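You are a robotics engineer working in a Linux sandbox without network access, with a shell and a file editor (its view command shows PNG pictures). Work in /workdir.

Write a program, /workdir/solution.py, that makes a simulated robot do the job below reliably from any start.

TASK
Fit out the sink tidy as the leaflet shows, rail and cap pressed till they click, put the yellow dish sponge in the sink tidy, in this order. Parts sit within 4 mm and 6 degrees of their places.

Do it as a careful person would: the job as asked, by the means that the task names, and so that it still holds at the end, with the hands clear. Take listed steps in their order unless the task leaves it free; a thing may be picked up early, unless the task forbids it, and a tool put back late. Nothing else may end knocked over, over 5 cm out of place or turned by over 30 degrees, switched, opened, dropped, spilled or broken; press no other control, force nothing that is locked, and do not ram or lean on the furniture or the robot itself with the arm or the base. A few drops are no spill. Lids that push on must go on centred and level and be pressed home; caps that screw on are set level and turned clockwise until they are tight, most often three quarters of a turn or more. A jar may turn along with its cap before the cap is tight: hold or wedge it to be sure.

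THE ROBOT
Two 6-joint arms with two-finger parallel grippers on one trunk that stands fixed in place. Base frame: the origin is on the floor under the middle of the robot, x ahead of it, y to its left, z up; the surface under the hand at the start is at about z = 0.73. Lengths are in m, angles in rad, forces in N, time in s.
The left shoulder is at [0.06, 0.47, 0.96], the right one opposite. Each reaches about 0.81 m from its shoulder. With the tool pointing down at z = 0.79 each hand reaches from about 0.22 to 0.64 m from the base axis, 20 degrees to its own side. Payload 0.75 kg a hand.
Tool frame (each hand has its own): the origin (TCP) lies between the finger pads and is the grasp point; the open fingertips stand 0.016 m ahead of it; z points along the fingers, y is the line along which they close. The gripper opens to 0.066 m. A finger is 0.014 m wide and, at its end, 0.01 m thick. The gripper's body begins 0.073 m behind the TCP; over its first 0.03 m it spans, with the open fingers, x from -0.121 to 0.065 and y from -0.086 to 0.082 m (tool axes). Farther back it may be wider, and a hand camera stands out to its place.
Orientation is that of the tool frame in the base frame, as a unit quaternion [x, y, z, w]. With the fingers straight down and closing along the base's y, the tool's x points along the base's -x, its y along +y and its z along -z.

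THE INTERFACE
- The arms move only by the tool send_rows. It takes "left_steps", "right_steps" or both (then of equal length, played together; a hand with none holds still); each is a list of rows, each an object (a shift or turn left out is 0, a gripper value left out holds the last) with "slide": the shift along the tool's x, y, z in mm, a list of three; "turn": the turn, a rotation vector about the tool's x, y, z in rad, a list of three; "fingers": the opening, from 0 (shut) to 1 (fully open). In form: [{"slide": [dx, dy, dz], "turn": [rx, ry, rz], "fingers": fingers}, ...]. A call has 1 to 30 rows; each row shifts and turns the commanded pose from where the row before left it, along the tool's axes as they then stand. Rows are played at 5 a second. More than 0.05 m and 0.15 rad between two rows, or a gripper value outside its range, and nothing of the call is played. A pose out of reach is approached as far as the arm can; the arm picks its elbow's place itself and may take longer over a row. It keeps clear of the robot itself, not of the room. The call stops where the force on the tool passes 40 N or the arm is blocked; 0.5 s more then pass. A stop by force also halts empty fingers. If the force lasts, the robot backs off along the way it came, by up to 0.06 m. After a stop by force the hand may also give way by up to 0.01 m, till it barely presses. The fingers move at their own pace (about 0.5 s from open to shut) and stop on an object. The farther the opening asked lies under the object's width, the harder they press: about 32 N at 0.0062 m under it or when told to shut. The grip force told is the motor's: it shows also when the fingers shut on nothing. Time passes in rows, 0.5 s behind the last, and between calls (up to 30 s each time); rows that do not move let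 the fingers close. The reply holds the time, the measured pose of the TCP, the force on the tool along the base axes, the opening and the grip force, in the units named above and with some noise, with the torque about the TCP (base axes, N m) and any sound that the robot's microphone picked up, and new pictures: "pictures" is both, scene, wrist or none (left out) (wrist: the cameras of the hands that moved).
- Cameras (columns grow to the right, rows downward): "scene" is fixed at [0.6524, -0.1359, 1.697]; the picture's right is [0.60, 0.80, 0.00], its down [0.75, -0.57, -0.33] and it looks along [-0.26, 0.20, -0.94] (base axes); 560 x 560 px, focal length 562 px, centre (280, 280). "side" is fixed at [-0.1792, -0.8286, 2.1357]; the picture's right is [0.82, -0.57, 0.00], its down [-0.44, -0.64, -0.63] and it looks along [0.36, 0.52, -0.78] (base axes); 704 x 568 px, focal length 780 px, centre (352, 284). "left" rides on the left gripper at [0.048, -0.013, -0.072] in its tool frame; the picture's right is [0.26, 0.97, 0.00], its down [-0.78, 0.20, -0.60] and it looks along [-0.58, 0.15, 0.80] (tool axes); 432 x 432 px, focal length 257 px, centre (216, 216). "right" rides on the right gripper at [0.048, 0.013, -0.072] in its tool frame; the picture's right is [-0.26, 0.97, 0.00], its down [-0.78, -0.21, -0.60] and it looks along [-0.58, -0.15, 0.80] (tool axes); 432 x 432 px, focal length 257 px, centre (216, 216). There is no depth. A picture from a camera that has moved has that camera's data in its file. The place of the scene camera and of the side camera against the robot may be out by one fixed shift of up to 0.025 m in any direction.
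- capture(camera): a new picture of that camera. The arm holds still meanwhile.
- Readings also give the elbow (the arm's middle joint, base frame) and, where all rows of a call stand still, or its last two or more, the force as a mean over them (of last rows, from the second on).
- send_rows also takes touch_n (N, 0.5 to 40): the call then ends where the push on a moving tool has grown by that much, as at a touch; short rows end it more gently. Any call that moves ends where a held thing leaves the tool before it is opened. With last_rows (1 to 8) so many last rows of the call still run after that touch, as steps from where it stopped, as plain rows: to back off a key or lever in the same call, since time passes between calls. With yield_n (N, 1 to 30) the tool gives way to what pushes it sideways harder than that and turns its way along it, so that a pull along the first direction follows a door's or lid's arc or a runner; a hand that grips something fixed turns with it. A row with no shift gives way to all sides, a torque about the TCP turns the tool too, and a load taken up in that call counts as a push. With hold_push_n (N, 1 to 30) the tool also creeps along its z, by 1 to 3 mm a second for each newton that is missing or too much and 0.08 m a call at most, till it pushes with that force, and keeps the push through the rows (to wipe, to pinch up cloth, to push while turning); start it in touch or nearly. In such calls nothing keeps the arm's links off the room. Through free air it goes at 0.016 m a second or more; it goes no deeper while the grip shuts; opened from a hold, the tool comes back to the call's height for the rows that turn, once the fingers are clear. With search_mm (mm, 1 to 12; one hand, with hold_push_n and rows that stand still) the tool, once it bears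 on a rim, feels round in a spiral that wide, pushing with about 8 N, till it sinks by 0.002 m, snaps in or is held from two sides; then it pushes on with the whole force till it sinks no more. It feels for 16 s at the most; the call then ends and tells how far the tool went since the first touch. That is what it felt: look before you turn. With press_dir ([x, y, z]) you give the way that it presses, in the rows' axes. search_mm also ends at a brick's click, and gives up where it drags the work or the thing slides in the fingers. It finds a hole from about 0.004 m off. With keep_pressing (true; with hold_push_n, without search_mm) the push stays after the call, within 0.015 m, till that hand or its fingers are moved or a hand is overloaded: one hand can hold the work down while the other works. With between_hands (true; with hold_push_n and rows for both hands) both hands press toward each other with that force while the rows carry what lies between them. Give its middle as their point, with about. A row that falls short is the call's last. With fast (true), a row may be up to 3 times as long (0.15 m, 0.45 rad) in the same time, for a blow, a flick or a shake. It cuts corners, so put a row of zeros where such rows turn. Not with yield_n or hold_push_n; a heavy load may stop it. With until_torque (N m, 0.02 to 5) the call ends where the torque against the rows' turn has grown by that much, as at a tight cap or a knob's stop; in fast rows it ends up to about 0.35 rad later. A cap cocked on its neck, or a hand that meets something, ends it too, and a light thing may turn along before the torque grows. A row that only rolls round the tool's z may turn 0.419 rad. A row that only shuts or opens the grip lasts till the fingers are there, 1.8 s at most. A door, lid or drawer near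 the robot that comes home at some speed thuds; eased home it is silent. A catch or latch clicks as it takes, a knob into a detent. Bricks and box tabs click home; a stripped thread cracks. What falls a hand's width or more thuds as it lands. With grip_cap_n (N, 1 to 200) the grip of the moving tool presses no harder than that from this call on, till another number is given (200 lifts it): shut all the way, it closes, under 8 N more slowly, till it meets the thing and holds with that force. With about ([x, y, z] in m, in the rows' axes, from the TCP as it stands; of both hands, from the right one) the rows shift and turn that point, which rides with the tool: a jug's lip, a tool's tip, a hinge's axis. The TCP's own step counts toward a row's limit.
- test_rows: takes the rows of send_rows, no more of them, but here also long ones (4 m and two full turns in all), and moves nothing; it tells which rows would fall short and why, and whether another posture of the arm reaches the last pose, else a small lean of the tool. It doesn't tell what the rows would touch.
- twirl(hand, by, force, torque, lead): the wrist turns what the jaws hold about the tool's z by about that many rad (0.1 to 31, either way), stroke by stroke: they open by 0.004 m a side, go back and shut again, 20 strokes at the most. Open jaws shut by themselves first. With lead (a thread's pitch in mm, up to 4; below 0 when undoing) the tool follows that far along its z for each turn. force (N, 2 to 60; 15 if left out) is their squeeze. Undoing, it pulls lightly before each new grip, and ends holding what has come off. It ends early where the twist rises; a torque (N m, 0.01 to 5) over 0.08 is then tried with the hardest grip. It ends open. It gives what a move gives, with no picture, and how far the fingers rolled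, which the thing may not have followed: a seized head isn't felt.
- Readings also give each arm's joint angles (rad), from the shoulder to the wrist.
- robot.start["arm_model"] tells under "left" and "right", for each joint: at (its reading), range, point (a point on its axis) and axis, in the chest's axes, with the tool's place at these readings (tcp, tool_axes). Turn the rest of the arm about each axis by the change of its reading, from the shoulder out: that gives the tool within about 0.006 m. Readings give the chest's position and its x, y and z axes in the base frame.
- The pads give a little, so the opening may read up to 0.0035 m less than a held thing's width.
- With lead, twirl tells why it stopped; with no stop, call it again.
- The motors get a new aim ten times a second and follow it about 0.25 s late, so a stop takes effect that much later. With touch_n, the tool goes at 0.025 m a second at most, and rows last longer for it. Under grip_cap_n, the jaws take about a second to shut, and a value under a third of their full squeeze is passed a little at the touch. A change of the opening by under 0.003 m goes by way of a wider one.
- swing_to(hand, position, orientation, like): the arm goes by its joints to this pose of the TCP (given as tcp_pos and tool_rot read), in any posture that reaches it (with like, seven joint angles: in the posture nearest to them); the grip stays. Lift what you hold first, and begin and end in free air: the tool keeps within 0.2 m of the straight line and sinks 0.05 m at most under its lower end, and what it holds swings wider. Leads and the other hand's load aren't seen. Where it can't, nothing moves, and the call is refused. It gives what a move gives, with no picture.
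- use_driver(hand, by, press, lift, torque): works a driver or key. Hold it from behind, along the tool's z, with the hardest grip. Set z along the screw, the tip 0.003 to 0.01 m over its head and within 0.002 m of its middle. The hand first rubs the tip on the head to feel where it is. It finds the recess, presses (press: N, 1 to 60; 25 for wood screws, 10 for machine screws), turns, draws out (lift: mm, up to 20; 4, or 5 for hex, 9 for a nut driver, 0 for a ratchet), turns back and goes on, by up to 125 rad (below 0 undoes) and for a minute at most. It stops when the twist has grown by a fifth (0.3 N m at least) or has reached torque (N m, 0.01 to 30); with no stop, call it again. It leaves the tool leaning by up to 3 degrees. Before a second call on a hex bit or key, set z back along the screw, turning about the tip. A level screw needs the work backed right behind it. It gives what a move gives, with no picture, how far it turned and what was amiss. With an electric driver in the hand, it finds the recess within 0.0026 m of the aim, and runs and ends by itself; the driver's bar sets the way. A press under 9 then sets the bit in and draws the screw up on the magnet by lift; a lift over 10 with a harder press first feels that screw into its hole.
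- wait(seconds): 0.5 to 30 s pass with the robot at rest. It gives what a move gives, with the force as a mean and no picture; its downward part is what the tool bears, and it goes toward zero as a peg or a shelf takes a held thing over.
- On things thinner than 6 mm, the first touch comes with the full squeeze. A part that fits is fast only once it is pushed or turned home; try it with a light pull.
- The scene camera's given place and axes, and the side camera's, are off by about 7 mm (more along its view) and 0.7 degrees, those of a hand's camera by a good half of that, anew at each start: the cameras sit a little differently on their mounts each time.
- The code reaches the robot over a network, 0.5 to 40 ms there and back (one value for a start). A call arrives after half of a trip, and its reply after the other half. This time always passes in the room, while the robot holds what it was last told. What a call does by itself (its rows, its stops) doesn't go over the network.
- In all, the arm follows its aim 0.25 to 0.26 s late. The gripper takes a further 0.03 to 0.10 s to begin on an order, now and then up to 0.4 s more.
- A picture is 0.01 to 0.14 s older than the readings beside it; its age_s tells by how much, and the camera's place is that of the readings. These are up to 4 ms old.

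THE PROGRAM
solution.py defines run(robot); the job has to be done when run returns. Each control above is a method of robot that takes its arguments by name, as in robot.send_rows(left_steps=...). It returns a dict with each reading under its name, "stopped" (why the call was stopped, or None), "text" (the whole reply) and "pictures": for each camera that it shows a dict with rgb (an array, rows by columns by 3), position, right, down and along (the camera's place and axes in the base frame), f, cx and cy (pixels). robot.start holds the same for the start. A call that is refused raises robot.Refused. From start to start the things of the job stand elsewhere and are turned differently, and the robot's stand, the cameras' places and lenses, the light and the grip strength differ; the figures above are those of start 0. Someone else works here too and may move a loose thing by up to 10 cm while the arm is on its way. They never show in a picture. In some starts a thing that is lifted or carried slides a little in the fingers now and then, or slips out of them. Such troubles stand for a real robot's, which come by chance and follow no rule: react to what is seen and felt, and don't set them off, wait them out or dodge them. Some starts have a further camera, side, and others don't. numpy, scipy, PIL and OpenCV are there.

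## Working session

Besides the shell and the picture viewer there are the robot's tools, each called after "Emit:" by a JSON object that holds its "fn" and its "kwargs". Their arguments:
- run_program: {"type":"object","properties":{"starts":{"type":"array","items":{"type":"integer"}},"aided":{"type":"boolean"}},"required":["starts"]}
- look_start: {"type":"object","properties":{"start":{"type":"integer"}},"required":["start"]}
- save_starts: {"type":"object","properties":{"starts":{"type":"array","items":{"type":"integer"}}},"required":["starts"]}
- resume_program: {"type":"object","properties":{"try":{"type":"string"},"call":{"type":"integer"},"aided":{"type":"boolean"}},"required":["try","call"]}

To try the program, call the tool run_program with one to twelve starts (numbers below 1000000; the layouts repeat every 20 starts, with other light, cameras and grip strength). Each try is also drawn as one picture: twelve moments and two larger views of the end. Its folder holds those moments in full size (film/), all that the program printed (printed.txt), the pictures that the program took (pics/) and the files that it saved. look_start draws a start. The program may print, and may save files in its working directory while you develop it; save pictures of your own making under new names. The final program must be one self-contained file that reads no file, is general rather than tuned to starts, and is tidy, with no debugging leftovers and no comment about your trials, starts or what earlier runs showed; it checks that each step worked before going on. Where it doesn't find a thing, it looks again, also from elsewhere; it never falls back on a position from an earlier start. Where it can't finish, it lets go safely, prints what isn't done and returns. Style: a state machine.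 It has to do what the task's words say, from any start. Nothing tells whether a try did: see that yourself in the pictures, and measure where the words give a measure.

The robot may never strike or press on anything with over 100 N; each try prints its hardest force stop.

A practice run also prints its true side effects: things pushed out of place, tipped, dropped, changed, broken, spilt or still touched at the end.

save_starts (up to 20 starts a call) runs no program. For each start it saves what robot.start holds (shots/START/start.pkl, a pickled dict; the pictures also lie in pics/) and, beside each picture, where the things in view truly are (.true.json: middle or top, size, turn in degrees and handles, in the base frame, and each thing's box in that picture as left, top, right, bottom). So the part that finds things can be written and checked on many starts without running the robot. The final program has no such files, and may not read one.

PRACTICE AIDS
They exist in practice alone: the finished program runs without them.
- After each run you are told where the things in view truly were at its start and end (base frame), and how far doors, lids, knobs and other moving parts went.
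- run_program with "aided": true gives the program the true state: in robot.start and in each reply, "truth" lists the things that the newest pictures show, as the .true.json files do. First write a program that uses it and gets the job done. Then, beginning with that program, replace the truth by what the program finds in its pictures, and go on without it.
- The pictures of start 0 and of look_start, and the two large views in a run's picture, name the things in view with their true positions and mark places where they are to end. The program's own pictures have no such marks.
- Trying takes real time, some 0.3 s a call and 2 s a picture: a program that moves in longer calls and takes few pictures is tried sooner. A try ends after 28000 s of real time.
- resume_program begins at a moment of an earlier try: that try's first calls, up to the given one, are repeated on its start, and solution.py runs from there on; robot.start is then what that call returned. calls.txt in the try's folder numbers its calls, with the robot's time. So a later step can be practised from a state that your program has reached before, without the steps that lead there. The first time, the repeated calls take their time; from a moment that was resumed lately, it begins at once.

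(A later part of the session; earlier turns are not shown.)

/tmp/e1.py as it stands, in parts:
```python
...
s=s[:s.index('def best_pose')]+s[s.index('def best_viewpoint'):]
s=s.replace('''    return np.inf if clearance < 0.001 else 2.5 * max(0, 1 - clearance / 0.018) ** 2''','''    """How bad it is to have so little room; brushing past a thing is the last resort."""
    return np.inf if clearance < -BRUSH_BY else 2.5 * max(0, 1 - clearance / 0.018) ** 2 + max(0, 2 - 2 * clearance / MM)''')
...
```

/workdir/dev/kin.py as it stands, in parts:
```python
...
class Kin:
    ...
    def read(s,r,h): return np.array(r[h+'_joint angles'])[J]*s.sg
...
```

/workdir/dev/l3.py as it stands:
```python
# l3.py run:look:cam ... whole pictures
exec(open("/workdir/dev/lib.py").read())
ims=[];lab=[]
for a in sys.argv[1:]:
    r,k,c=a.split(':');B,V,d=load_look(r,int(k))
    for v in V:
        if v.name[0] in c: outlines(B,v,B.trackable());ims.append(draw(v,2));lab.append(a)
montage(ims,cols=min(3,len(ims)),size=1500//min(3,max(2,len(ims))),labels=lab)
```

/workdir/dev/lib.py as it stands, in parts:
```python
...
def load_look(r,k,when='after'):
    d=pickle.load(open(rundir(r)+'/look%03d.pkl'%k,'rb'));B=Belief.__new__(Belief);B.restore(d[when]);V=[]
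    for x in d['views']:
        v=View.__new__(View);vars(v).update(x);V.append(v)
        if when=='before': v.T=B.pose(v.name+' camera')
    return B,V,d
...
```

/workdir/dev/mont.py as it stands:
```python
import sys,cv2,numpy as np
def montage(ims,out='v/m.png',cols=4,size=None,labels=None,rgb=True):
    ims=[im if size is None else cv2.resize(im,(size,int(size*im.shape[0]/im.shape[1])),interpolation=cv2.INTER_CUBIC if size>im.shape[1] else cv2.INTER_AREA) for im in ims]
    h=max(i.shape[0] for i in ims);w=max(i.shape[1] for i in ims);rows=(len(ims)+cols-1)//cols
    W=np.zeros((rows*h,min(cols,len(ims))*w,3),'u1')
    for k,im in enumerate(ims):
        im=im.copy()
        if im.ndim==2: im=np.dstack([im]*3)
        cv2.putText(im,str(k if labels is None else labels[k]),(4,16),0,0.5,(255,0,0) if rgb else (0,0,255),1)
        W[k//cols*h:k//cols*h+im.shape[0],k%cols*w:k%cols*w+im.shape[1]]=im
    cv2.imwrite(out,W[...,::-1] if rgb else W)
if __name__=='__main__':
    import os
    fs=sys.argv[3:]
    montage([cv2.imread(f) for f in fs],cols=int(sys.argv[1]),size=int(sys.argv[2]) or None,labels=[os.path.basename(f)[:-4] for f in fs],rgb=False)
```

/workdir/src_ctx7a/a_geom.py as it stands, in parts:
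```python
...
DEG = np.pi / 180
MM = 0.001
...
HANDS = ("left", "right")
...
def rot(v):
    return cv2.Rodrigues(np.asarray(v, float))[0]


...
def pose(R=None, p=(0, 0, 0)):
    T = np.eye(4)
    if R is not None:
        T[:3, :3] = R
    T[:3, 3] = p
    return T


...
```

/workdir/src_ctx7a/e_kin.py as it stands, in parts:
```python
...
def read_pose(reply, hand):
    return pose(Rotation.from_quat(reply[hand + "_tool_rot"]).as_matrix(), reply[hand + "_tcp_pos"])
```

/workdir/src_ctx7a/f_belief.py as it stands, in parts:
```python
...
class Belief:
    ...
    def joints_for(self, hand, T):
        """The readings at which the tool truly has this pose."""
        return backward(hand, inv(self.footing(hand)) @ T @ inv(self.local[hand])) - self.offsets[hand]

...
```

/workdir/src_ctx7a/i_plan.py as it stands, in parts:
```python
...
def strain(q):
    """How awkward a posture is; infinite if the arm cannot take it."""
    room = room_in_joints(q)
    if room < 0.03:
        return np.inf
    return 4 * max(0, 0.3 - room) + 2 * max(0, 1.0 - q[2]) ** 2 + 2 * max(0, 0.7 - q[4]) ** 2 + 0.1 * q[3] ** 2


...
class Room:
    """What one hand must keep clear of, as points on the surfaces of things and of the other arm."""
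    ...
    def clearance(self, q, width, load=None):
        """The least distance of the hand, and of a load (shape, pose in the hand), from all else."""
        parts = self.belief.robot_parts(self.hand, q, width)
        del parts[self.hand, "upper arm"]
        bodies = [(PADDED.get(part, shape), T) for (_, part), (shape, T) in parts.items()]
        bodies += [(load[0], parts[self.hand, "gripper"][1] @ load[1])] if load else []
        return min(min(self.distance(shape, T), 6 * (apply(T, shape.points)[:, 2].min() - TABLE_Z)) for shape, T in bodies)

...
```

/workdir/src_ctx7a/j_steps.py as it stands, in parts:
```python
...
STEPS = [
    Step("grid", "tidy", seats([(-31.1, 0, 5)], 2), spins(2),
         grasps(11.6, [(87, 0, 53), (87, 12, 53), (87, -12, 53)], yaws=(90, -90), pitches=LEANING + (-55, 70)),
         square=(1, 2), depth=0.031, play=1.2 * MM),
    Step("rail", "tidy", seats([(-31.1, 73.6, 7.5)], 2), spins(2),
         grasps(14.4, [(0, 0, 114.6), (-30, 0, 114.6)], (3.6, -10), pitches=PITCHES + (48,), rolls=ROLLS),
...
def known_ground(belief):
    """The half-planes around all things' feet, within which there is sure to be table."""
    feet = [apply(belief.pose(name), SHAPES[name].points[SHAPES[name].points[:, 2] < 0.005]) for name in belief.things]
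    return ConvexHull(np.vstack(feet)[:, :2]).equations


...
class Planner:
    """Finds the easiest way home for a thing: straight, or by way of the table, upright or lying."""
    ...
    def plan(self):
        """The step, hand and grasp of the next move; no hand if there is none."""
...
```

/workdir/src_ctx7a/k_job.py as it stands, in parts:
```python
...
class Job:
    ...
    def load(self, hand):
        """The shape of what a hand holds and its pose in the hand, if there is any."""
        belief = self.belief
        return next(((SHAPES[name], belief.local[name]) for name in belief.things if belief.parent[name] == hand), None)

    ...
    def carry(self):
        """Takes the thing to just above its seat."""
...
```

View /workdir/runs/022_start34/film.png

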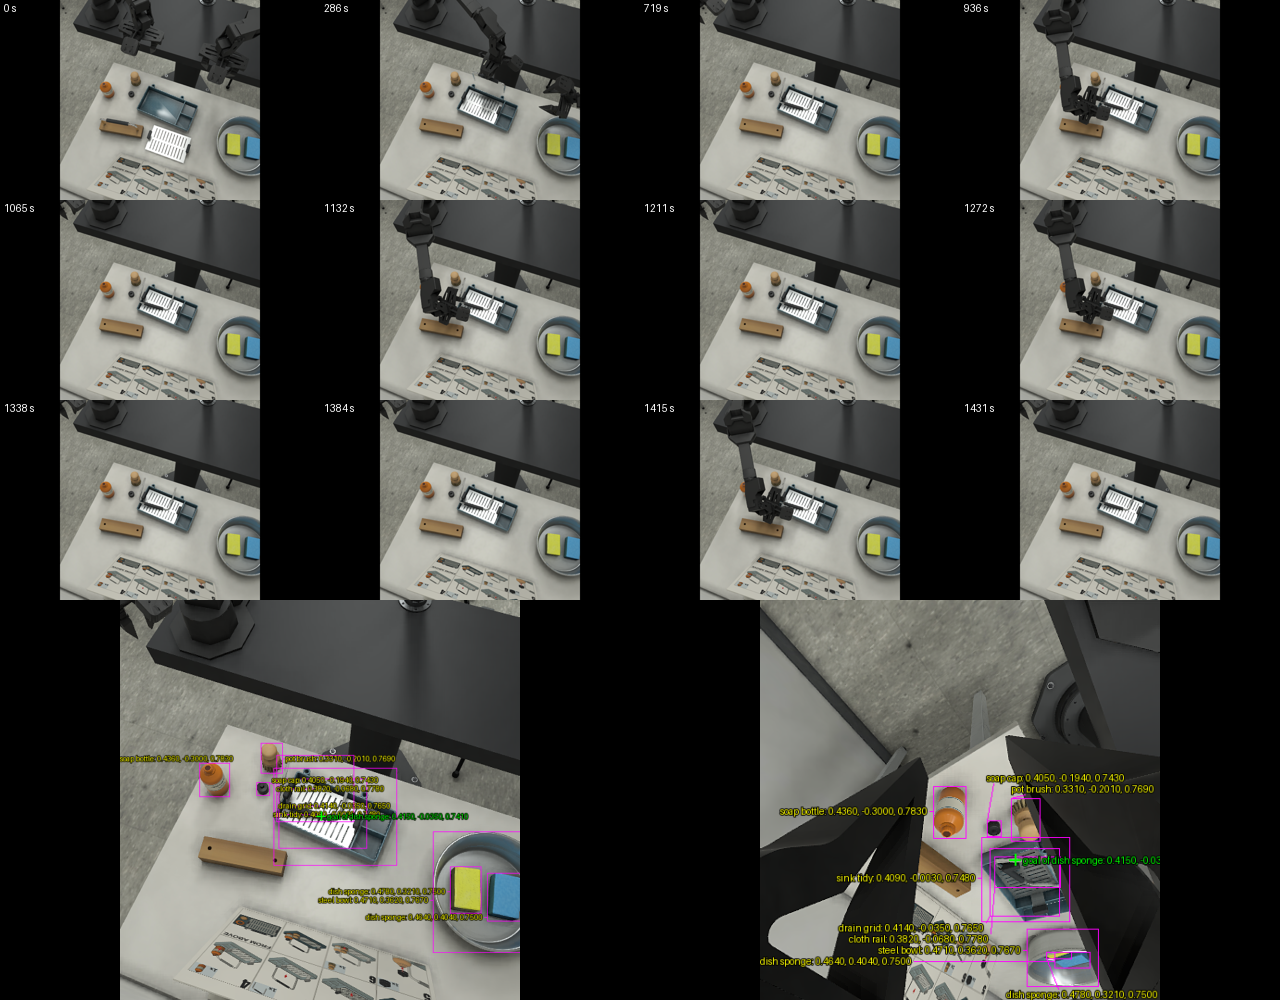

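```bash
cd /workdir && cat dev/c1.py; ./py dev/c1.py 022_start19 left 288 312; cat src/e_kin.py
```

```text
# c1.py run hand from to: commanded vs measured joints
exec(open("/workdir/dev/lib.py").read())
np.set_printoptions(precision=1,suppress=True,linewidth=200)
C=pickle.load(open(rundir(sys.argv[1])+'/calls.pkl','rb'));h=sys.argv[2];cmd=None;last=None
for n,(k,kw,r) in enumerate(C,1):
    if k=='swing_to' and kw['hand']==h: cmd=pose(Rotation.from_quat(kw['orientation']).as_matrix(),kw['position'])
    if k=='send_rows' and h+'_steps' in kw:
        for row in kw[h+'_steps']: cmd=cmd@pose(rot(row.get('turn',[0,0,0])),np.array(row.get('slide',[0,0,0]))*MM)
        if r['stopped']: cmd=read_pose(r,h)
        q=backward(h,read_pose(r,h));c=backward(h,cmd)
        if int(sys.argv[3])<=n<=int(sys.argv[4]): print(n,len(kw[h+'_steps']),'dt %.1f'%(r['time_s']-t),'dcmd',(c-last[0])*1e3,'dq',(q-last[1])*1e3,'q-c',(q-c)*1e3,q if n==int(sys.argv[3]) else '')
        last=c,q
    t=r.get('time_s',t if n>1 else 0)
289 1 dt 6.8 dcmd [0. 0. 0. 0. 0. 0.] dq [ 2.1 -6.   5.5  5.6  2.1 -7.9] q-c [-14.5   0.7  12.6   6.6   0.1 -20.3] 
290 21 dt 4.9 dcmd [ -668.   1275.8  -987.7   -20.3  -845.  -1055.4] dq [ -652.   1294.1  -996.2   -29.7  -834.1 -1028. ] q-c [ 1.5 18.9  4.  -2.8 10.9  7.1] 
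294 2 dt 2.6 dcmd [ 12.   57.9 -64.  -18.4  -4.7  25.7] dq [  7.6  53.2 -59.  -12.1  -7.1  12.3] q-c [-2.9 14.2  9.   3.5  8.5 -6.2] 
295 4 dt 1.3 dcmd [-13.  31. -23.  11.  11. -11.] dq [ -3.8  30.9 -20.4   8.3   2.   -5.5] q-c [ 6.3 14.  11.6  0.9 -0.5 -0.7] 
296 9 dt 2.3 dcmd [ -0.5  38.3 -41.8   0.5   3.4  -0.9] dq [ -1.5  41.9 -46.5   0.7   8.5  -4.8] q-c [ 5.3 17.6  6.9  1.   4.6 -4.6] 
297 15 dt 3.6 dcmd [   7.3 -262.5  228.5    3.5   -5.4   -1.5] dq [  -1.3 -233.6  214.9    8.9  -11.7   -2.9] q-c [-3.3 46.4 -6.8  6.4 -1.7 -6. ] 
298 20 dt 4.7 dcmd [  662.2 -1140.6   887.9    23.7   840.6  1043.1] dq [  651.5 -1176.1   890.5    19.3   844.6  1026.6] q-c [-14.   10.9  -4.1   2.    2.3 -22.5] 
303 1 dt 8.0 dcmd [0. 0. 0. 0. 0. 0.] dq [ 0.1 -1.7  5.2  1.  -1.7  0.1] q-c [-13.9   9.2   1.    2.9   0.6 -22.4] 
304 22 dt 5.1 dcmd [ -664.2  1272.8  -985.8   -30.4  -842.6 -1039. ] dq [ -648.2  1278.6  -978.7   -30.2  -833.3 -1011.6] q-c [ 2.1 15.   8.1  3.   9.9  4.9] 
308 2 dt 2.5 dcmd [ 10.3  59.9 -64.1 -17.7  -7.1  21.6] dq [  4.8  62.9 -69.1 -16.3  -7.7  13.9] q-c [-3.4 18.1  3.2  4.5  9.4 -2.8] 
309 4 dt 1.3 dcmd [-13.  31. -23.  11.  11. -11.] dq [ -3.5  35.3 -28.9  13.7  11.6 -12. ] q-c [ 6.1 22.5 -2.7  7.1 10.  -3.8] 
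310 9 dt 2.3 dcmd [ -0.6  38.3 -41.7   0.6   3.4  -1. ] dq [ -0.1  31.1 -30.7  -2.7  -1.    1.4] q-c [ 6.5 15.3  8.3  3.8  5.6 -1.3] 
311 15 dt 3.6 dcmd [   8.9 -264.1  228.2    6.3   -3.3    1.9] dq [  -1.  -235.5  219.2    3.   -11.8    1.6] q-c [-3.3 43.9 -0.7  0.6 -2.8 -1.7] 
312 20 dt 4.7 dcmd [  658.5 -1137.8   886.4    30.2   838.7  1027.4] dq [  650.3 -1176.3   894.9    34.    838.2  1016.3] q-c [-11.5   5.4   7.7   4.3  -3.4 -12.9] 
# ---------------------------------------------------------------- arm geometry

UPPER_ARM, ELBOW_BEND, FOREARM, WRIST = np.hypot(0.3, 0.06), np.arctan2(0.06, 0.3), 0.3, 0.1997
LOWEST_JOINTS = np.array([-2.0, -1.0, 0.5, -1.9, 0.25, -2.9])
HIGHEST_JOINTS = np.array([2.0, 1.15, 2.6, 1.9, 2.1, 2.9])
FLANGE = ry(np.pi / 2)
SHOULDER = {"left": np.array([0.06, 0.47, 0.96]), "right": np.array([0.06, -0.47, 0.96])}


def links(hand, q):
    """Poses of upper arm, forearm and tool at these joint angles, and the tool's Jacobian."""
    upper = pose(rz(q[0]) @ ry(q[1] + ELBOW_BEND), SHOULDER[hand])
    fore = pose(rz(q[0]) @ ry(q[1] + q[2] - np.pi / 2), upper[:3, 3] + UPPER_ARM * upper[:3, 2])
    wrist = fore[:3, 3] + FOREARM * fore[:3, 0]
    R = fore[:3, :3] @ rx(q[3]) @ ry(q[4])
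    tool = pose(R @ rx(q[5]) @ FLANGE, wrist + WRIST * R[:, 0])
    axes = np.array([UP, upper[:3, 1], upper[:3, 1], fore[:3, 0], R[:, 1], R[:, 0]])
    pivots = np.array([upper[:3, 3], upper[:3, 3], fore[:3, 3], wrist, wrist, wrist])
    return upper, fore, tool, np.vstack([np.cross(axes, tool[:3, 3] - pivots).T, axes.T])


def forward(hand, q):
    return links(hand, q)[2]


def backward(hand, T):
    """Joint angles for a tool pose; out of reach the arm is stretched towards it."""
    wrist = T[:3, 3] - WRIST * T[:3, 2] - SHOULDER[hand]
    d = np.clip(norm(wrist), 0.05, UPPER_ARM + FOREARM - 1e-5)
    waist = np.arctan2(wrist[1], wrist[0])
    lift = np.arccos(wrist[2] / norm(wrist)) - np.arccos((UPPER_ARM ** 2 + d ** 2 - FOREARM ** 2) / (2 * UPPER_ARM * d))
    elbow = np.pi - np.arccos((UPPER_ARM ** 2 + FOREARM ** 2 - d ** 2) / (2 * UPPER_ARM * FOREARM))
    M = (rz(waist) @ ry(lift + elbow - np.pi / 2)).T @ T[:3, :3] @ FLANGE.T
    return np.array([waist, lift - ELBOW_BEND, elbow + ELBOW_BEND, np.arctan2(M[1, 0], -M[2, 0]),
                     np.arccos(np.clip(M[0, 0], -1, 1)), np.arctan2(M[0, 1], M[0, 2])])


def room_in_joints(q):
    return min((q - LOWEST_JOINTS).min(), (HIGHEST_JOINTS - q).min())


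def read_pose(reply, hand):
    return pose(Rotation.from_quat(reply[hand + "_tool_rot"]).as_matrix(), reply[hand + "_tcp_pos"])
```

```bash
cd /workdir && ./py dev/l3.py 022_start17:50:s 022_start17:52:rs; cat src/c_models.py
```

```text
# ---------------------------------------------------------------- the things, in mm

def tidy_solids():
    """Origin under the middle of the body; x points to the pockets, y to the sockets."""
    rings = [rounded(124.8, 62.2, 4, 0), rounded(128, 65.7, 5, 32.1), rounded(128, 65.7, 5, 34.1),
             rounded(126.8, 64.5, 3.8, 35.1), rounded(122.3, 59.7, 1.5, 1.5), rounded(124, 61.7, 1, 35.1)]
    pieces = [[4 * k + j for j in range(4)] for k in range(4)] + [[4 * k + 3, (4 * k + 4) % 16] for k in range(4)]
    solids = [(BLUE, np.vstack([ring[piece] for ring in rings])) for piece in pieces]
    solids += [(BLUE, box(-123, 123, -60, 60, 1.5, 5)),
               (BLUE, box(62.3, 65.9, -61, 61, 1, 34.2)), (RIM, box(62.3, 65.9, -57, 57, 34.2, 34.25)),
               (BLUE, box(64.1, 124, -1.8, 1.8, 1, 34.2)), (RIM, box(68, 120, -1.8, 1.8, 34.2, 34.25))]
    for x in (-106.2, 44.0):
        solids += [(BLUE, turned([(9, 0), (9, 34.3)], x, 73.6, 16)), (HOLE, turned([(4.2, 34.3), (4.2, 34.35)], x, 73.6, 16))]
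    return solids


def grid_solids():
    solids = [(STEEL, box(-89.1, 89.1, -57.5, 57.5, 3.3, 4.8))]
    for s in (1, -1):
        solids += [(SLOT, box(x - 1.5, x + 1.5, s * 5.2, s * 48.9, 4.8, 4.85)) for x in np.linspace(-70, 70, 11)]
        tab = [rounded(5.8 - e, 18 - e, 3.5 - e, z, s * 87) for e, z in ((2, 41.8), (0, 43.8), (0, 57.1), (2, 59.1))]
        solids += [(BLACK, np.vstack(tab)), (MASK, box(s * 84, s * 87, -16, 16, 4.8, 41.8))]
    return solids


def rail_solids():
    """Origin midway between the feet of the legs."""
    bend = [(58.7 + 16.3 * np.cos(a), 98.3 + 16.3 * np.sin(a)) for a in np.linspace(0, np.pi / 2, 4)]
    wire = [(75, 0)] + bend + [(44.8, 114.6)]
    return [(BLACK, rod((-44.8, 0, 114.6), (44.8, 0, 114.6), 7.2))] + [
        (CHROME, rod((s * a[0], 0, a[1]), (s * b[0], 0, b[1]), 3.7, 12)) for s in (1, -1) for a, b in zip(wire, wire[1:])]


def bowl_solids():
    bands = ((STEEL, ((98, 0), (94, 0), (123, 73), (119, 73))), (RIM, ((124, 73), (118, 73), (124, 74), (118, 74))))
    return [(material, MM * np.array([(r * np.cos(b), r * np.sin(b), z) for b in (a, a + np.pi / 12) for r, z in band]))
            for a in np.arange(24) * np.pi / 12 for material, band in bands]


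def leaflet_solids():
    """A card that leans back from its lower edge, with the larger drawings on it."""
    lean = ry(-60 * DEG).T
    drawing = np.array([(h, y, z) for h, y in ((3, 45), (25, 18), (0, -45), (-27, -18)) for z in (0, 0.5)])
    centres = ((196, 152), (187, 52), (176, -49), (182, -150), (52, 53), (60, -50), (64, -151))
    return [(PALE, box(0, 306, -210, 210, -3, 0) @ lean)] + [(INK, MM * (drawing + (h, y, 0)) @ lean) for h, y in centres]


def finger_solids(side, across=(-1.1, 8.8), thickness=1.6):
    """In the tool frame, with the pad at y = 0."""
    tip = [(x, y, 15.6) for x in across for y in (-0.1, thickness)]
    middle = [(x, y, -25) for x in (-15.3, 17) for y in (3.7, 19)]
    root = [(x, y, z) for x, z, ys in ((25, -37, (5, 19)), (30, -49, (6, 25)), (-26, -56, (7, 24)), (10, -67, (8, 24)))
            for y in ys]
    return [(FINGER, MM * np.array(tip + middle) * [1, side, 1]), (MASK, MM * np.array(middle + root) * [1, side, 1])]


SHAPES = {name: Shape(solids) for name, solids in {
    "tidy": tidy_solids(),
    "grid": grid_solids(),
    "rail": rail_solids(),
    "block": [(WOOD, box(-94.5, 94.5, -24.8, 24.8, 0, 39.3))],
    "bottle": [(ORANGE, turned([(23.5, 0), (25.7, 3), (25.7, 37.2)])), (PALE, turned([(25.7, 37.2), (25.7, 71.6)])),
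               (ORANGE, turned([(25.7, 71.6), (25.7, 78.1), (23.8, 83.5), (14.4, 92.8)])),
               (ORANGE, turned([(13.8, 92.8), (13.8, 96.9)], n=16)),
               (ORANGE, turned([(9.2, 96.9), (9.2, 105.1), (8, 106.3)], n=16))],
    "cap": [(BLACK, turned([(13.6, 0), (13.6, 16.6), (12.6, 17.6)])), (BLACK, turned([(4.5, 17.6), (3.8, 26.4)], n=12))],
    "brush": [(BRISTLE, turned([(24.6, 0), (20.8, 23.7)])),
              (WOOD, turned([(20.8, 23.7), (22.8, 26.7), (22.8, 35.8), (12.4, 43.4)])),
              (WOOD, turned([(12.4, 48.8), (18.7, 56.6), (18.6, 72.1), (11.6, 77), (4, 78)])),
              (MASK, turned([(12, 43.4), (12, 48.8)], n=12))],
    "sponge": [(YELLOW, box(-43, 43, -27, 27, 7, 32)), (MASK, box(-43, 43, -27, 27, 0, 7))],
    "bowl": bowl_solids(),
    "leaflet": leaflet_solids(),
    "stand": [(MASK, box(-60, 178, -640, 640, 790, 833))],
    "finger+": finger_solids(1),
    "finger-": finger_solids(-1),
    "gripper": [(MASK, np.vstack([box(-22, 22, -86, 86, -102, -73), box(-32, 32, -32, 32, -102, -76)])),
                (MASK, box(-121, -20, -28, 28, -145, -73)), (MASK, box(-38, 34, -38, 38, -230, -90))],
    "lens": [(MASK, box(36, 66, -26, 26, -98, -71))],
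    "forearm": [(MASK, box(-30, 300, -38, 38, -30, 30))],
    "upper arm": [(MASK, box(-35, 35, -45, 45, -30, 330))],
}.items()}
PADDED = {name: Shape(finger_solids(side, (-7, 8.8), 10)) for name, side in (("finger+", 1), ("finger-", -1))}
```

View /workdir/v/m.png

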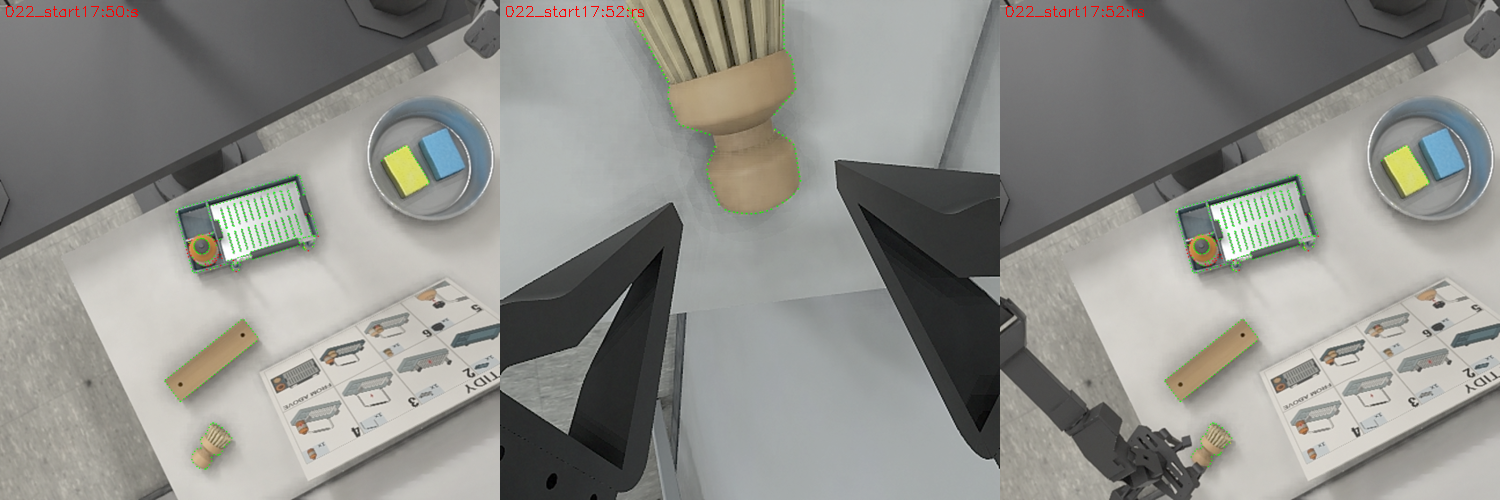

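```bash
cd /workdir && cat dev/p1.py; cat > dev/p4.py <<'E'
# p4.py run look name : which grasps work on a thing as believed at a look
exec(open("/workdir/dev/lib.py").read())
B,V,d=load_look(sys.argv[1],int(sys.argv[2]));name=sys.argv[3]
step=[s for s in STEPS if s.name==name][0]
print(B.pose(name)[:3,3],B.pose(name)[:3,2])
t=time.time();P=Planner(B,step,known_ground(B))
for g in P.grasps:
    for h in HANDS:
        c,seat=P.ease(h,P.here,g)
        if c<np.inf:
            T=seat@g.T;q=B.joints_for(h,T)
            print(h,'g %.1f'%g.cost,g.T[:3,3]/MM,'pitch %.0f'%(np.arctan2(g.T[0,2],-g.T[2,2])/DEG),'cost %.1f'%c,'z',T[:3,2],'y',T[:3,1],'strain %.1f'%strain(q),'clear %.1f'%(Room(B,h,[name]).clearance(q,g.loose)/MM))
print(P.plan()[1:],time.time()-t)
E
./py dev/p4.py 022_start17 53 brush; ./py dev/p4.py 022_start17 50 brush
```

```text
# p1.py layouts : plans for the plain layouts;  MOVE=name N=k : with that thing moved at random;  REST=i : toppled
exec(open("/workdir/dev/lib.py").read())
def note(*a): pass
from multiprocessing import Pool
E=os.environ
def setup(s):
    st,rep,pics=parked(s);B=Belief(st);B.take(rep);tr=truth(s)
    discover(B,[B.view('scene',pics['scene'])],'leaflet')
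    if 'bowl' not in tr: tr['bowl']=on_table(*(tr['sponge'][:2,3]+[0,.042]))
    for n,T in tr.items():
        if n!='leaflet': B.hang(n,None,T,spread(.5,.3))
    return B,tr
def chain(B,step,ground):
    o='';worst=0
    for j in range(4):
        P=Planner(B,step,ground);mv,h,G=P.plan()
        if h is None: return o+'NONE(%.2f,%.2f)'%tuple(apply(B.pose(step.name),SHAPES[step.name].middle)[:2]),99
        room=Room(B,h,without=[step.name]);c,seat=plan_place(room,mv,G);q=B.joints_for(h,B.pose(step.name)@G.T)
        c1=room.clearance(q,G.loose)*1e3;c2=room.clearance(B.joints_for(h,B.pose(mv.base)@seat@G.T),G.loose)*1e3
        o+='%s%.0f[%.0f,%.0f]%s'%(h[0],np.arccos(-G.T[2,2])/DEG,c1,c2,'' if mv is step else '>' if tilt_of(mv.seats[0][1])<1 else '~')
        worst=max(worst,5-min(c1,c2))
        if mv is step: return o,worst+j
        B.hang(step.name,None,mv.seats[0][1],spread(1,1))
    return o+'LOOP',99
def one(s):
    B,tr=setup(s);t=time.time();out=[];ground=known_ground(B);rng=np.random.default_rng(s+int(E.get('SEED',0)));name=E.get('MOVE')
    for step in STEPS:
        if not name:
            o,w=chain(B,step,ground)
            if w>0: out.append(step.name[:3]+' '+o)
        elif name==step.name:
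            base=B.save();ri=int(E.get('REST',-1));rest=UPRIGHT if ri<0 else resting(name,TOPPLED[name][ri])
            for k in range(int(E.get('N',3))):
                B.restore(base)
                for _ in range(500):
                    if name=='rail':
                        side=rng.choice([0,np.pi]);T=tr['block']@pose(rz(side))@shift(rng.normal()*.01,-(.085 if ri==0 else .06)-rng.random()*.02,0)@pose(rz(rng.normal()*.15))@rest
                    elif ri>=0: T=on_table(*(tr[name][:2,3]+rng.normal(size=2)*.05),rng.random()*6.28)@rest
                    else: T=shift(rz(rng.random()*6.28)@[rng.uniform(.03,.1),0,0])@tr[name]
                    if min(SHAPES[n].distance(apply(inv(B.pose(n))@T,SHAPES[name].dots)).min() for n in B.things if n!=name and not(ri>0 and n=='block'))>(.002 if ri>=0 else .008): break
                else: out.append('-');continue
                B.hang(name,None,T,spread(1,1));out.append(chain(B,step,ground)[0])
            break
        B.hang(step.name,step.base,step.seats[0][1],spread(.5,.3))
    print(s,'%.0fs'%(time.time()-t),' | '.join(out),flush=True)
if __name__=='__main__': Pool(2).map(one,list(map(int,sys.argv[1:] or range(20))),1)
[ 0.66 -0.22  0.76] [ 0.45 -0.89 -0.09]
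direct brush inf None
(None, None) 6.660160541534424
[ 0.66 -0.22  0.76] [ 0.45 -0.89 -0.08]
right g 4.4 [10.99  0.   64.38] pitch -88 cost 7.3 z [ 0.36  0.3  -0.89] y [-0.81 -0.37 -0.45] strain 1.1 clear 0.2
right g 4.4 [-10.99   0.    64.38] pitch 88 cost 5.8 z [ 0.36  0.3  -0.89] y [0.81 0.37 0.45] strain 1.1 clear 1.4
right g 6.1 [10.63  0.   61.15] pitch -105 cost 7.7 z [ 0.48  0.03 -0.88] y [-0.81 -0.37 -0.45] strain 0.9 clear -0.3
right g 6.1 [-10.63   0.    61.15] pitch 105 cost 9.8 z [ 0.48  0.03 -0.88] y [0.81 0.37 0.45] strain 0.9 clear -1.9
direct brush inf None
detour [ 0.44 -0.12] 18.604524240603045 19.154199715508135
detour [ 0.42 -0.16] 12.604023499958991 13.153696437914753
detour [ 0.46 -0.2 ] 12.328503619255354 12.87817551504583
('right', Grasp(cost=np.float64(4.449197530864197), T=array([[-0.03, -0.5 ,  0.87, -0.01],
       [-0.02,  0.87,  0.5 , -0.01],
       [-1.  ,  0.  , -0.03,  0.06],
       [ 0.  ,  0.  ,  0.  ,  1.  ]]), width=0.0374)) 17.808414220809937
```

```bash
cd /workdir && grep -H "SLIP" runs/01[89]*/log.txt runs/02*/log.txt | sed 's/runs.//;s/.log.txt//'; ls runs | sed 's/_start/ /' | awk '$1>=18{print $2}' | sort -n | uniq -c | awk '{printf "%s:%s ",$2,$1}'; cat > dev/carry.py <<'E'
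# carry.py runs : highest foot of the held thing during each carry
exec(open("/workdir/dev/lib.py").read())
TRUE={'drain grid':'grid','cloth rail':'rail','soap bottle':'bottle','soap cap':'cap','pot brush':'brush'}
for r in sys.argv[1:]:
  for d in sorted(glob.glob('/workdir/runs/%s*'%r)):
    C=pickle.load(open(d+'/calls.pkl','rb'));out=[]
    for l in open(d+'/log.txt'):
        w=l.split()
        if len(w)>5 and w[2]=='STATE' and w[3]=='carry':
            n=int(w[0]);h=w[5]
            last=[c[2] for c in C[:n] if h+'_tcp_pos' in c[2]][-1];T=read_pose(last,h);zs=[T[2,3]];k=0
            for c in C[n:]:
                if c[0]=='wait': break
                for row in c[1].get(h+'_steps',[]): T=T@pose(rot(row.get('turn',[0,0,0])),np.array(row.get('slide',[0,0,0]))*MM);zs.append(T[2,3])
            out.append('%s +%.0f/%d'%(w[4][:3],(max(zs)-zs[0])/MM,len(zs)))
    print(d.split('/')[-1],' '.join(out))
E
./py dev/carry.py 022
```

```text
018_start2:29 48s SLIP [0.522 0.088 0.780] []
018_start5:68 110s SLIP [0.652 -0.156 0.787] []
018_start5:184 318s SLIP [0.501 0.118 0.771] []
018_start6:33 55s SLIP [0.504 -0.011 0.821] []
019_start12:283 459s SLIP brush [0.359 -0.411 0.784]
020_start17:241 405s SLIP brush [0.601 -0.261 0.884]
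020_start5:33 51s SLIP grid [0.550 0.132 0.820]
022_start17:263 470s SLIP brush [0.599 -0.244 0.876]
022_start34:374 656s SLIP rail [0.339 -0.036 0.754]
1:1 2:1 3:1 4:1 5:2 6:2 7:1 8:1 9:1 10:4 11:1 12:2 13:1 14:2 15:1 16:1 17:4 18:1 19:3 20:1 21:1 22:2 23:1 24:1 25:2 26:1 27:1 28:1 29:1 30:1 31:1 32:1 33:1 34:1 022_start10 gri +36/18 rai +33/21 bot +35/17 cap +105/23 bru +192/41 spo +236/52
022_start14 gri +138/25 rai +63/23 bot +49/31 bot +69/19 cap +108/25 bru +107/33 bru +213/52 spo +141/33
022_start17 gri +36/17 rai +28/20 bot +35/16 cap +106/30 bru +412/58
022_start19 gri +36/20 rai +68/24 bot +141/31 cap +106/27 bru +119/32
022_start22 gri +36/17 rai +29/22 bot +37/17 cap +106/26 bru +109/33 spo +98/40
022_start25 gri +37/18 rai +27/23 bot +35/33 cap +106/27 bru +224/34 spo +105/40
022_start29 gri +37/18 rai +30/19 bot +35/22 cap +106/38 bru +194/34 spo +211/33
022_start30 gri +32/18 rai +34/21 bot +35/16 cap +105/21 bru +194/50 spo +236/52
022_start31 gri +38/20 rai +66/33 bot +68/31 cap +105/34 bru +196/44 spo +283/39
022_start32 gri +36/17 rai +33/24 bot +34/16 cap +106/21 bru +196/54 spo +106/25
022_start33 gri +35/18 rai +28/23 bot +34/35 cap +212/32 bru +101/23 spo +236/45
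022_start34 gri +139/25 rai +66/23
```

```bash
cd /workdir && cat dev/ed.py; cat src/b_shape.py | sed -n 1,88p; cat src/a_geom.py | sed -n 1,93p
```

```text
def sub(p,*pairs):
    s=open(p).read()
    for a,b in pairs:
        assert a in s,(p,a)
        s=s.replace(a,b)
    open(p,'w').write(s)
def cut(p,a,b,new):
    s=open(p).read();i=s.index(a);j=s.index(b,i) if b else len(s);open(p,'w').write(s[:i]+new+s[j:])
# ---------------------------------------------------------------- shapes

NOTHING, BLUE, ORANGE, WOOD, BLACK, YELLOW, PALE, STEEL, SLOT, RIM, HOLE, CHROME, BRISTLE, INK, FINGER, MASK = range(16)


class Shape:
    """A rigid union of convex solids, each given as (material, corner points)."""

    def __init__(self, solids):
        self.solids = [points for _, points in solids]
        self.points = np.vstack(self.solids)
        self.material = np.array([m for m, _ in solids])
        planes, first, edges, faces, owner, count = [], [], [], [], [], 0
        for k, (_, points) in enumerate(solids):
            hull = ConvexHull(points)
            first.append(sum(map(len, planes)))
            planes.append(np.unique(hull.equations.round(6), axis=0))
            for i, j in np.argwhere(hull.neighbors > np.arange(len(hull.neighbors))[:, None]):
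                a, b = hull.equations[i], hull.equations[hull.neighbors[i, j]]
                if a[:3] @ b[:3] < 0.99999:
                    edges.append(np.delete(hull.simplices[i], j) + count)
                    faces.append((a, b))
                    owner.append(k)
            count += len(points)
        self.planes, self.first = np.vstack(planes), np.array(first)
        self.edges, self.faces, self.owner = np.array(edges), np.array(faces), np.array(owner)
        self.centres = np.array([np.mean(p, axis=0) for _, p in solids])
        self.middle = (self.points.min(0) + self.points.max(0)) / 2
        self.radius = norm(self.points - self.middle, axis=1).max()

    @cached_property
    def dots(self):
        """Points all over the surface."""
        spacing, dots = np.clip(self.radius / 18, 0.005, 0.015), []
        for corners in self.solids:
            for a, b, c in corners[ConvexHull(corners).simplices]:
                n = 1 + int(max(norm(b - a), norm(c - a)) / spacing)
                u, v = np.triu_indices(n + 1)
                dots.append(a + np.outer(u, b - a) / n + np.outer(n - v, c - a) / n)
        dots = np.vstack(dots)
        return dots[np.unique((dots / spacing).round(), axis=0, return_index=True)[1]]

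    def cast(self, origin, rays):
        """Depth and solid that each ray meets first; inf where it meets none."""
        depth, solid = np.full(len(rays), np.inf), np.zeros(len(rays), int)
        near = norm(np.cross(rays, self.middle - origin), axis=1) < self.radius * norm(rays, axis=1)
        if near.any():
            slope = self.planes[:, :3].astype("f4") @ rays[near].T.astype("f4") + np.float32(1e-12)
            t = -(self.planes @ np.r_[origin, 1]).astype("f4")[:, None] / slope
            enter = np.maximum.reduceat(np.where(slope < 0, t, -9), self.first)
            leave = np.minimum.reduceat(np.where(slope > 0, t, 9), self.first)
            enter = np.where((enter < leave) & (enter > 0), enter, np.inf)
            depth[near], solid[near] = enter.min(0), enter.argmin(0)
        return depth, solid

    def distance(self, points):
        """A lower bound of each point's distance from the shape, below zero inside."""
        return np.maximum.reduceat(self.planes[:, :3] @ points.T + self.planes[:, 3:], self.first).min(0)


def box(x0, x1, y0, y1, z0, z1):
    return MM * np.array([(x, y, z) for x in (x0, x1) for y in (y0, y1) for z in (z0, z1)], float)


def disc(r, z, x=0.0, y=0.0, n=24):
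    a = np.arange(n) * 2 * np.pi / n
    r = r * (1 + 3.3 / n ** 2)
    return MM * np.c_[x + r * np.cos(a), y + r * np.sin(a), np.full(n, z)]


def turned(profile, x=0.0, y=0.0, n=24):
    """A convex solid of revolution from (radius, height) pairs."""
    return np.vstack([disc(r, z, x, y, n) for r, z in profile])


def rounded(hx, hy, r, z, x=0.0, y=0.0):
    a = np.array([k * 90 + j * 30 for k in range(4) for j in range(4)]) * DEG
    sx, sy = np.repeat([1, -1, -1, 1], 4), np.repeat([1, 1, -1, -1], 4)
    return MM * np.c_[x + sx * (hx - r) + r * np.cos(a), y + sy * (hy - r) + r * np.sin(a), np.full(16, z)]


def rod(a, b, r, n=16):
    a, b = np.array(a, float) * MM, np.array(b, float) * MM
    u = (b - a) / norm(b - a)
    circle = disc(r, 0, n=n) @ np.array([np.cross([0, 1, 0], u), [0, 1, 0], u])
    return np.vstack([a + circle, b + circle])


from collections import Counter
from copy import deepcopy
from dataclasses import dataclass, replace
from functools import cached_property, lru_cache
from itertools import product

import cv2
import numpy as np
from scipy.ndimage import distance_transform_edt, map_coordinates, maximum_filter
from scipy.spatial import ConvexHull
from scipy.spatial.transform import Rotation

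DEG = np.pi / 180
MM = 0.001
TABLE_Z = 0.73
UP = np.array([0.0, 0.0, 1.0])
HANDS = ("left", "right")
inv = np.linalg.inv
norm = np.linalg.norm


# ---------------------------------------------------------------- poses

def rot(v):
    return cv2.Rodrigues(np.asarray(v, float))[0]


def rotvec(T):
    return Rotation.from_matrix(T[:3, :3]).as_rotvec()


def pose(R=None, p=(0, 0, 0)):
    T = np.eye(4)
    if R is not None:
        T[:3, :3] = R
    T[:3, 3] = p
    return T


def shift(x, y=None, z=None):
    return pose(None, x if y is None else (x, y, z))


def rx(a):
    c, s = np.cos(a), np.sin(a)
    return np.array([[1, 0, 0], [0, c, -s], [0, s, c]])


def ry(a):
    c, s = np.cos(a), np.sin(a)
    return np.array([[c, 0, s], [0, 1, 0], [-s, 0, c]])


def rz(a):
    c, s = np.cos(a), np.sin(a)
    return np.array([[c, -s, 0], [s, c, 0], [0, 0, 1]])


def on_table(x, y, yaw=0.0):
    return pose(rz(yaw), (x, y, TABLE_Z))


def yaw_of(T):
    return np.arctan2(T[1, 0], T[0, 0])


def tilt_of(T):
    return np.arccos(np.clip(T[2, 2], -1, 1))


def wrap(a, period=2 * np.pi):
    return (a + period / 2) % period - period / 2


def apply(T, points):
    return np.asarray(points, float) @ T[:3, :3].T + T[:3, 3]


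def nudge(T, d):
    """T shifted by d[:3] and turned by d[3:] about its own origin, in base axes."""
    return pose(rot(d[3:]) @ T[:3, :3], T[:3, 3] + d[:3])


def gap(A, B):
    """The nudge that takes A to B."""
    return np.r_[B[:3, 3] - A[:3, 3], rotvec(B @ inv(A))]


def tool_pose(p, yaw=0.0, pitch=0.0, roll=0.0):
    """Fingers down, turned by yaw; pitch leans them to the way the camera faces, roll sideways."""
    return pose(rz(yaw) @ rx(roll) @ ry(np.pi - pitch), p)
```

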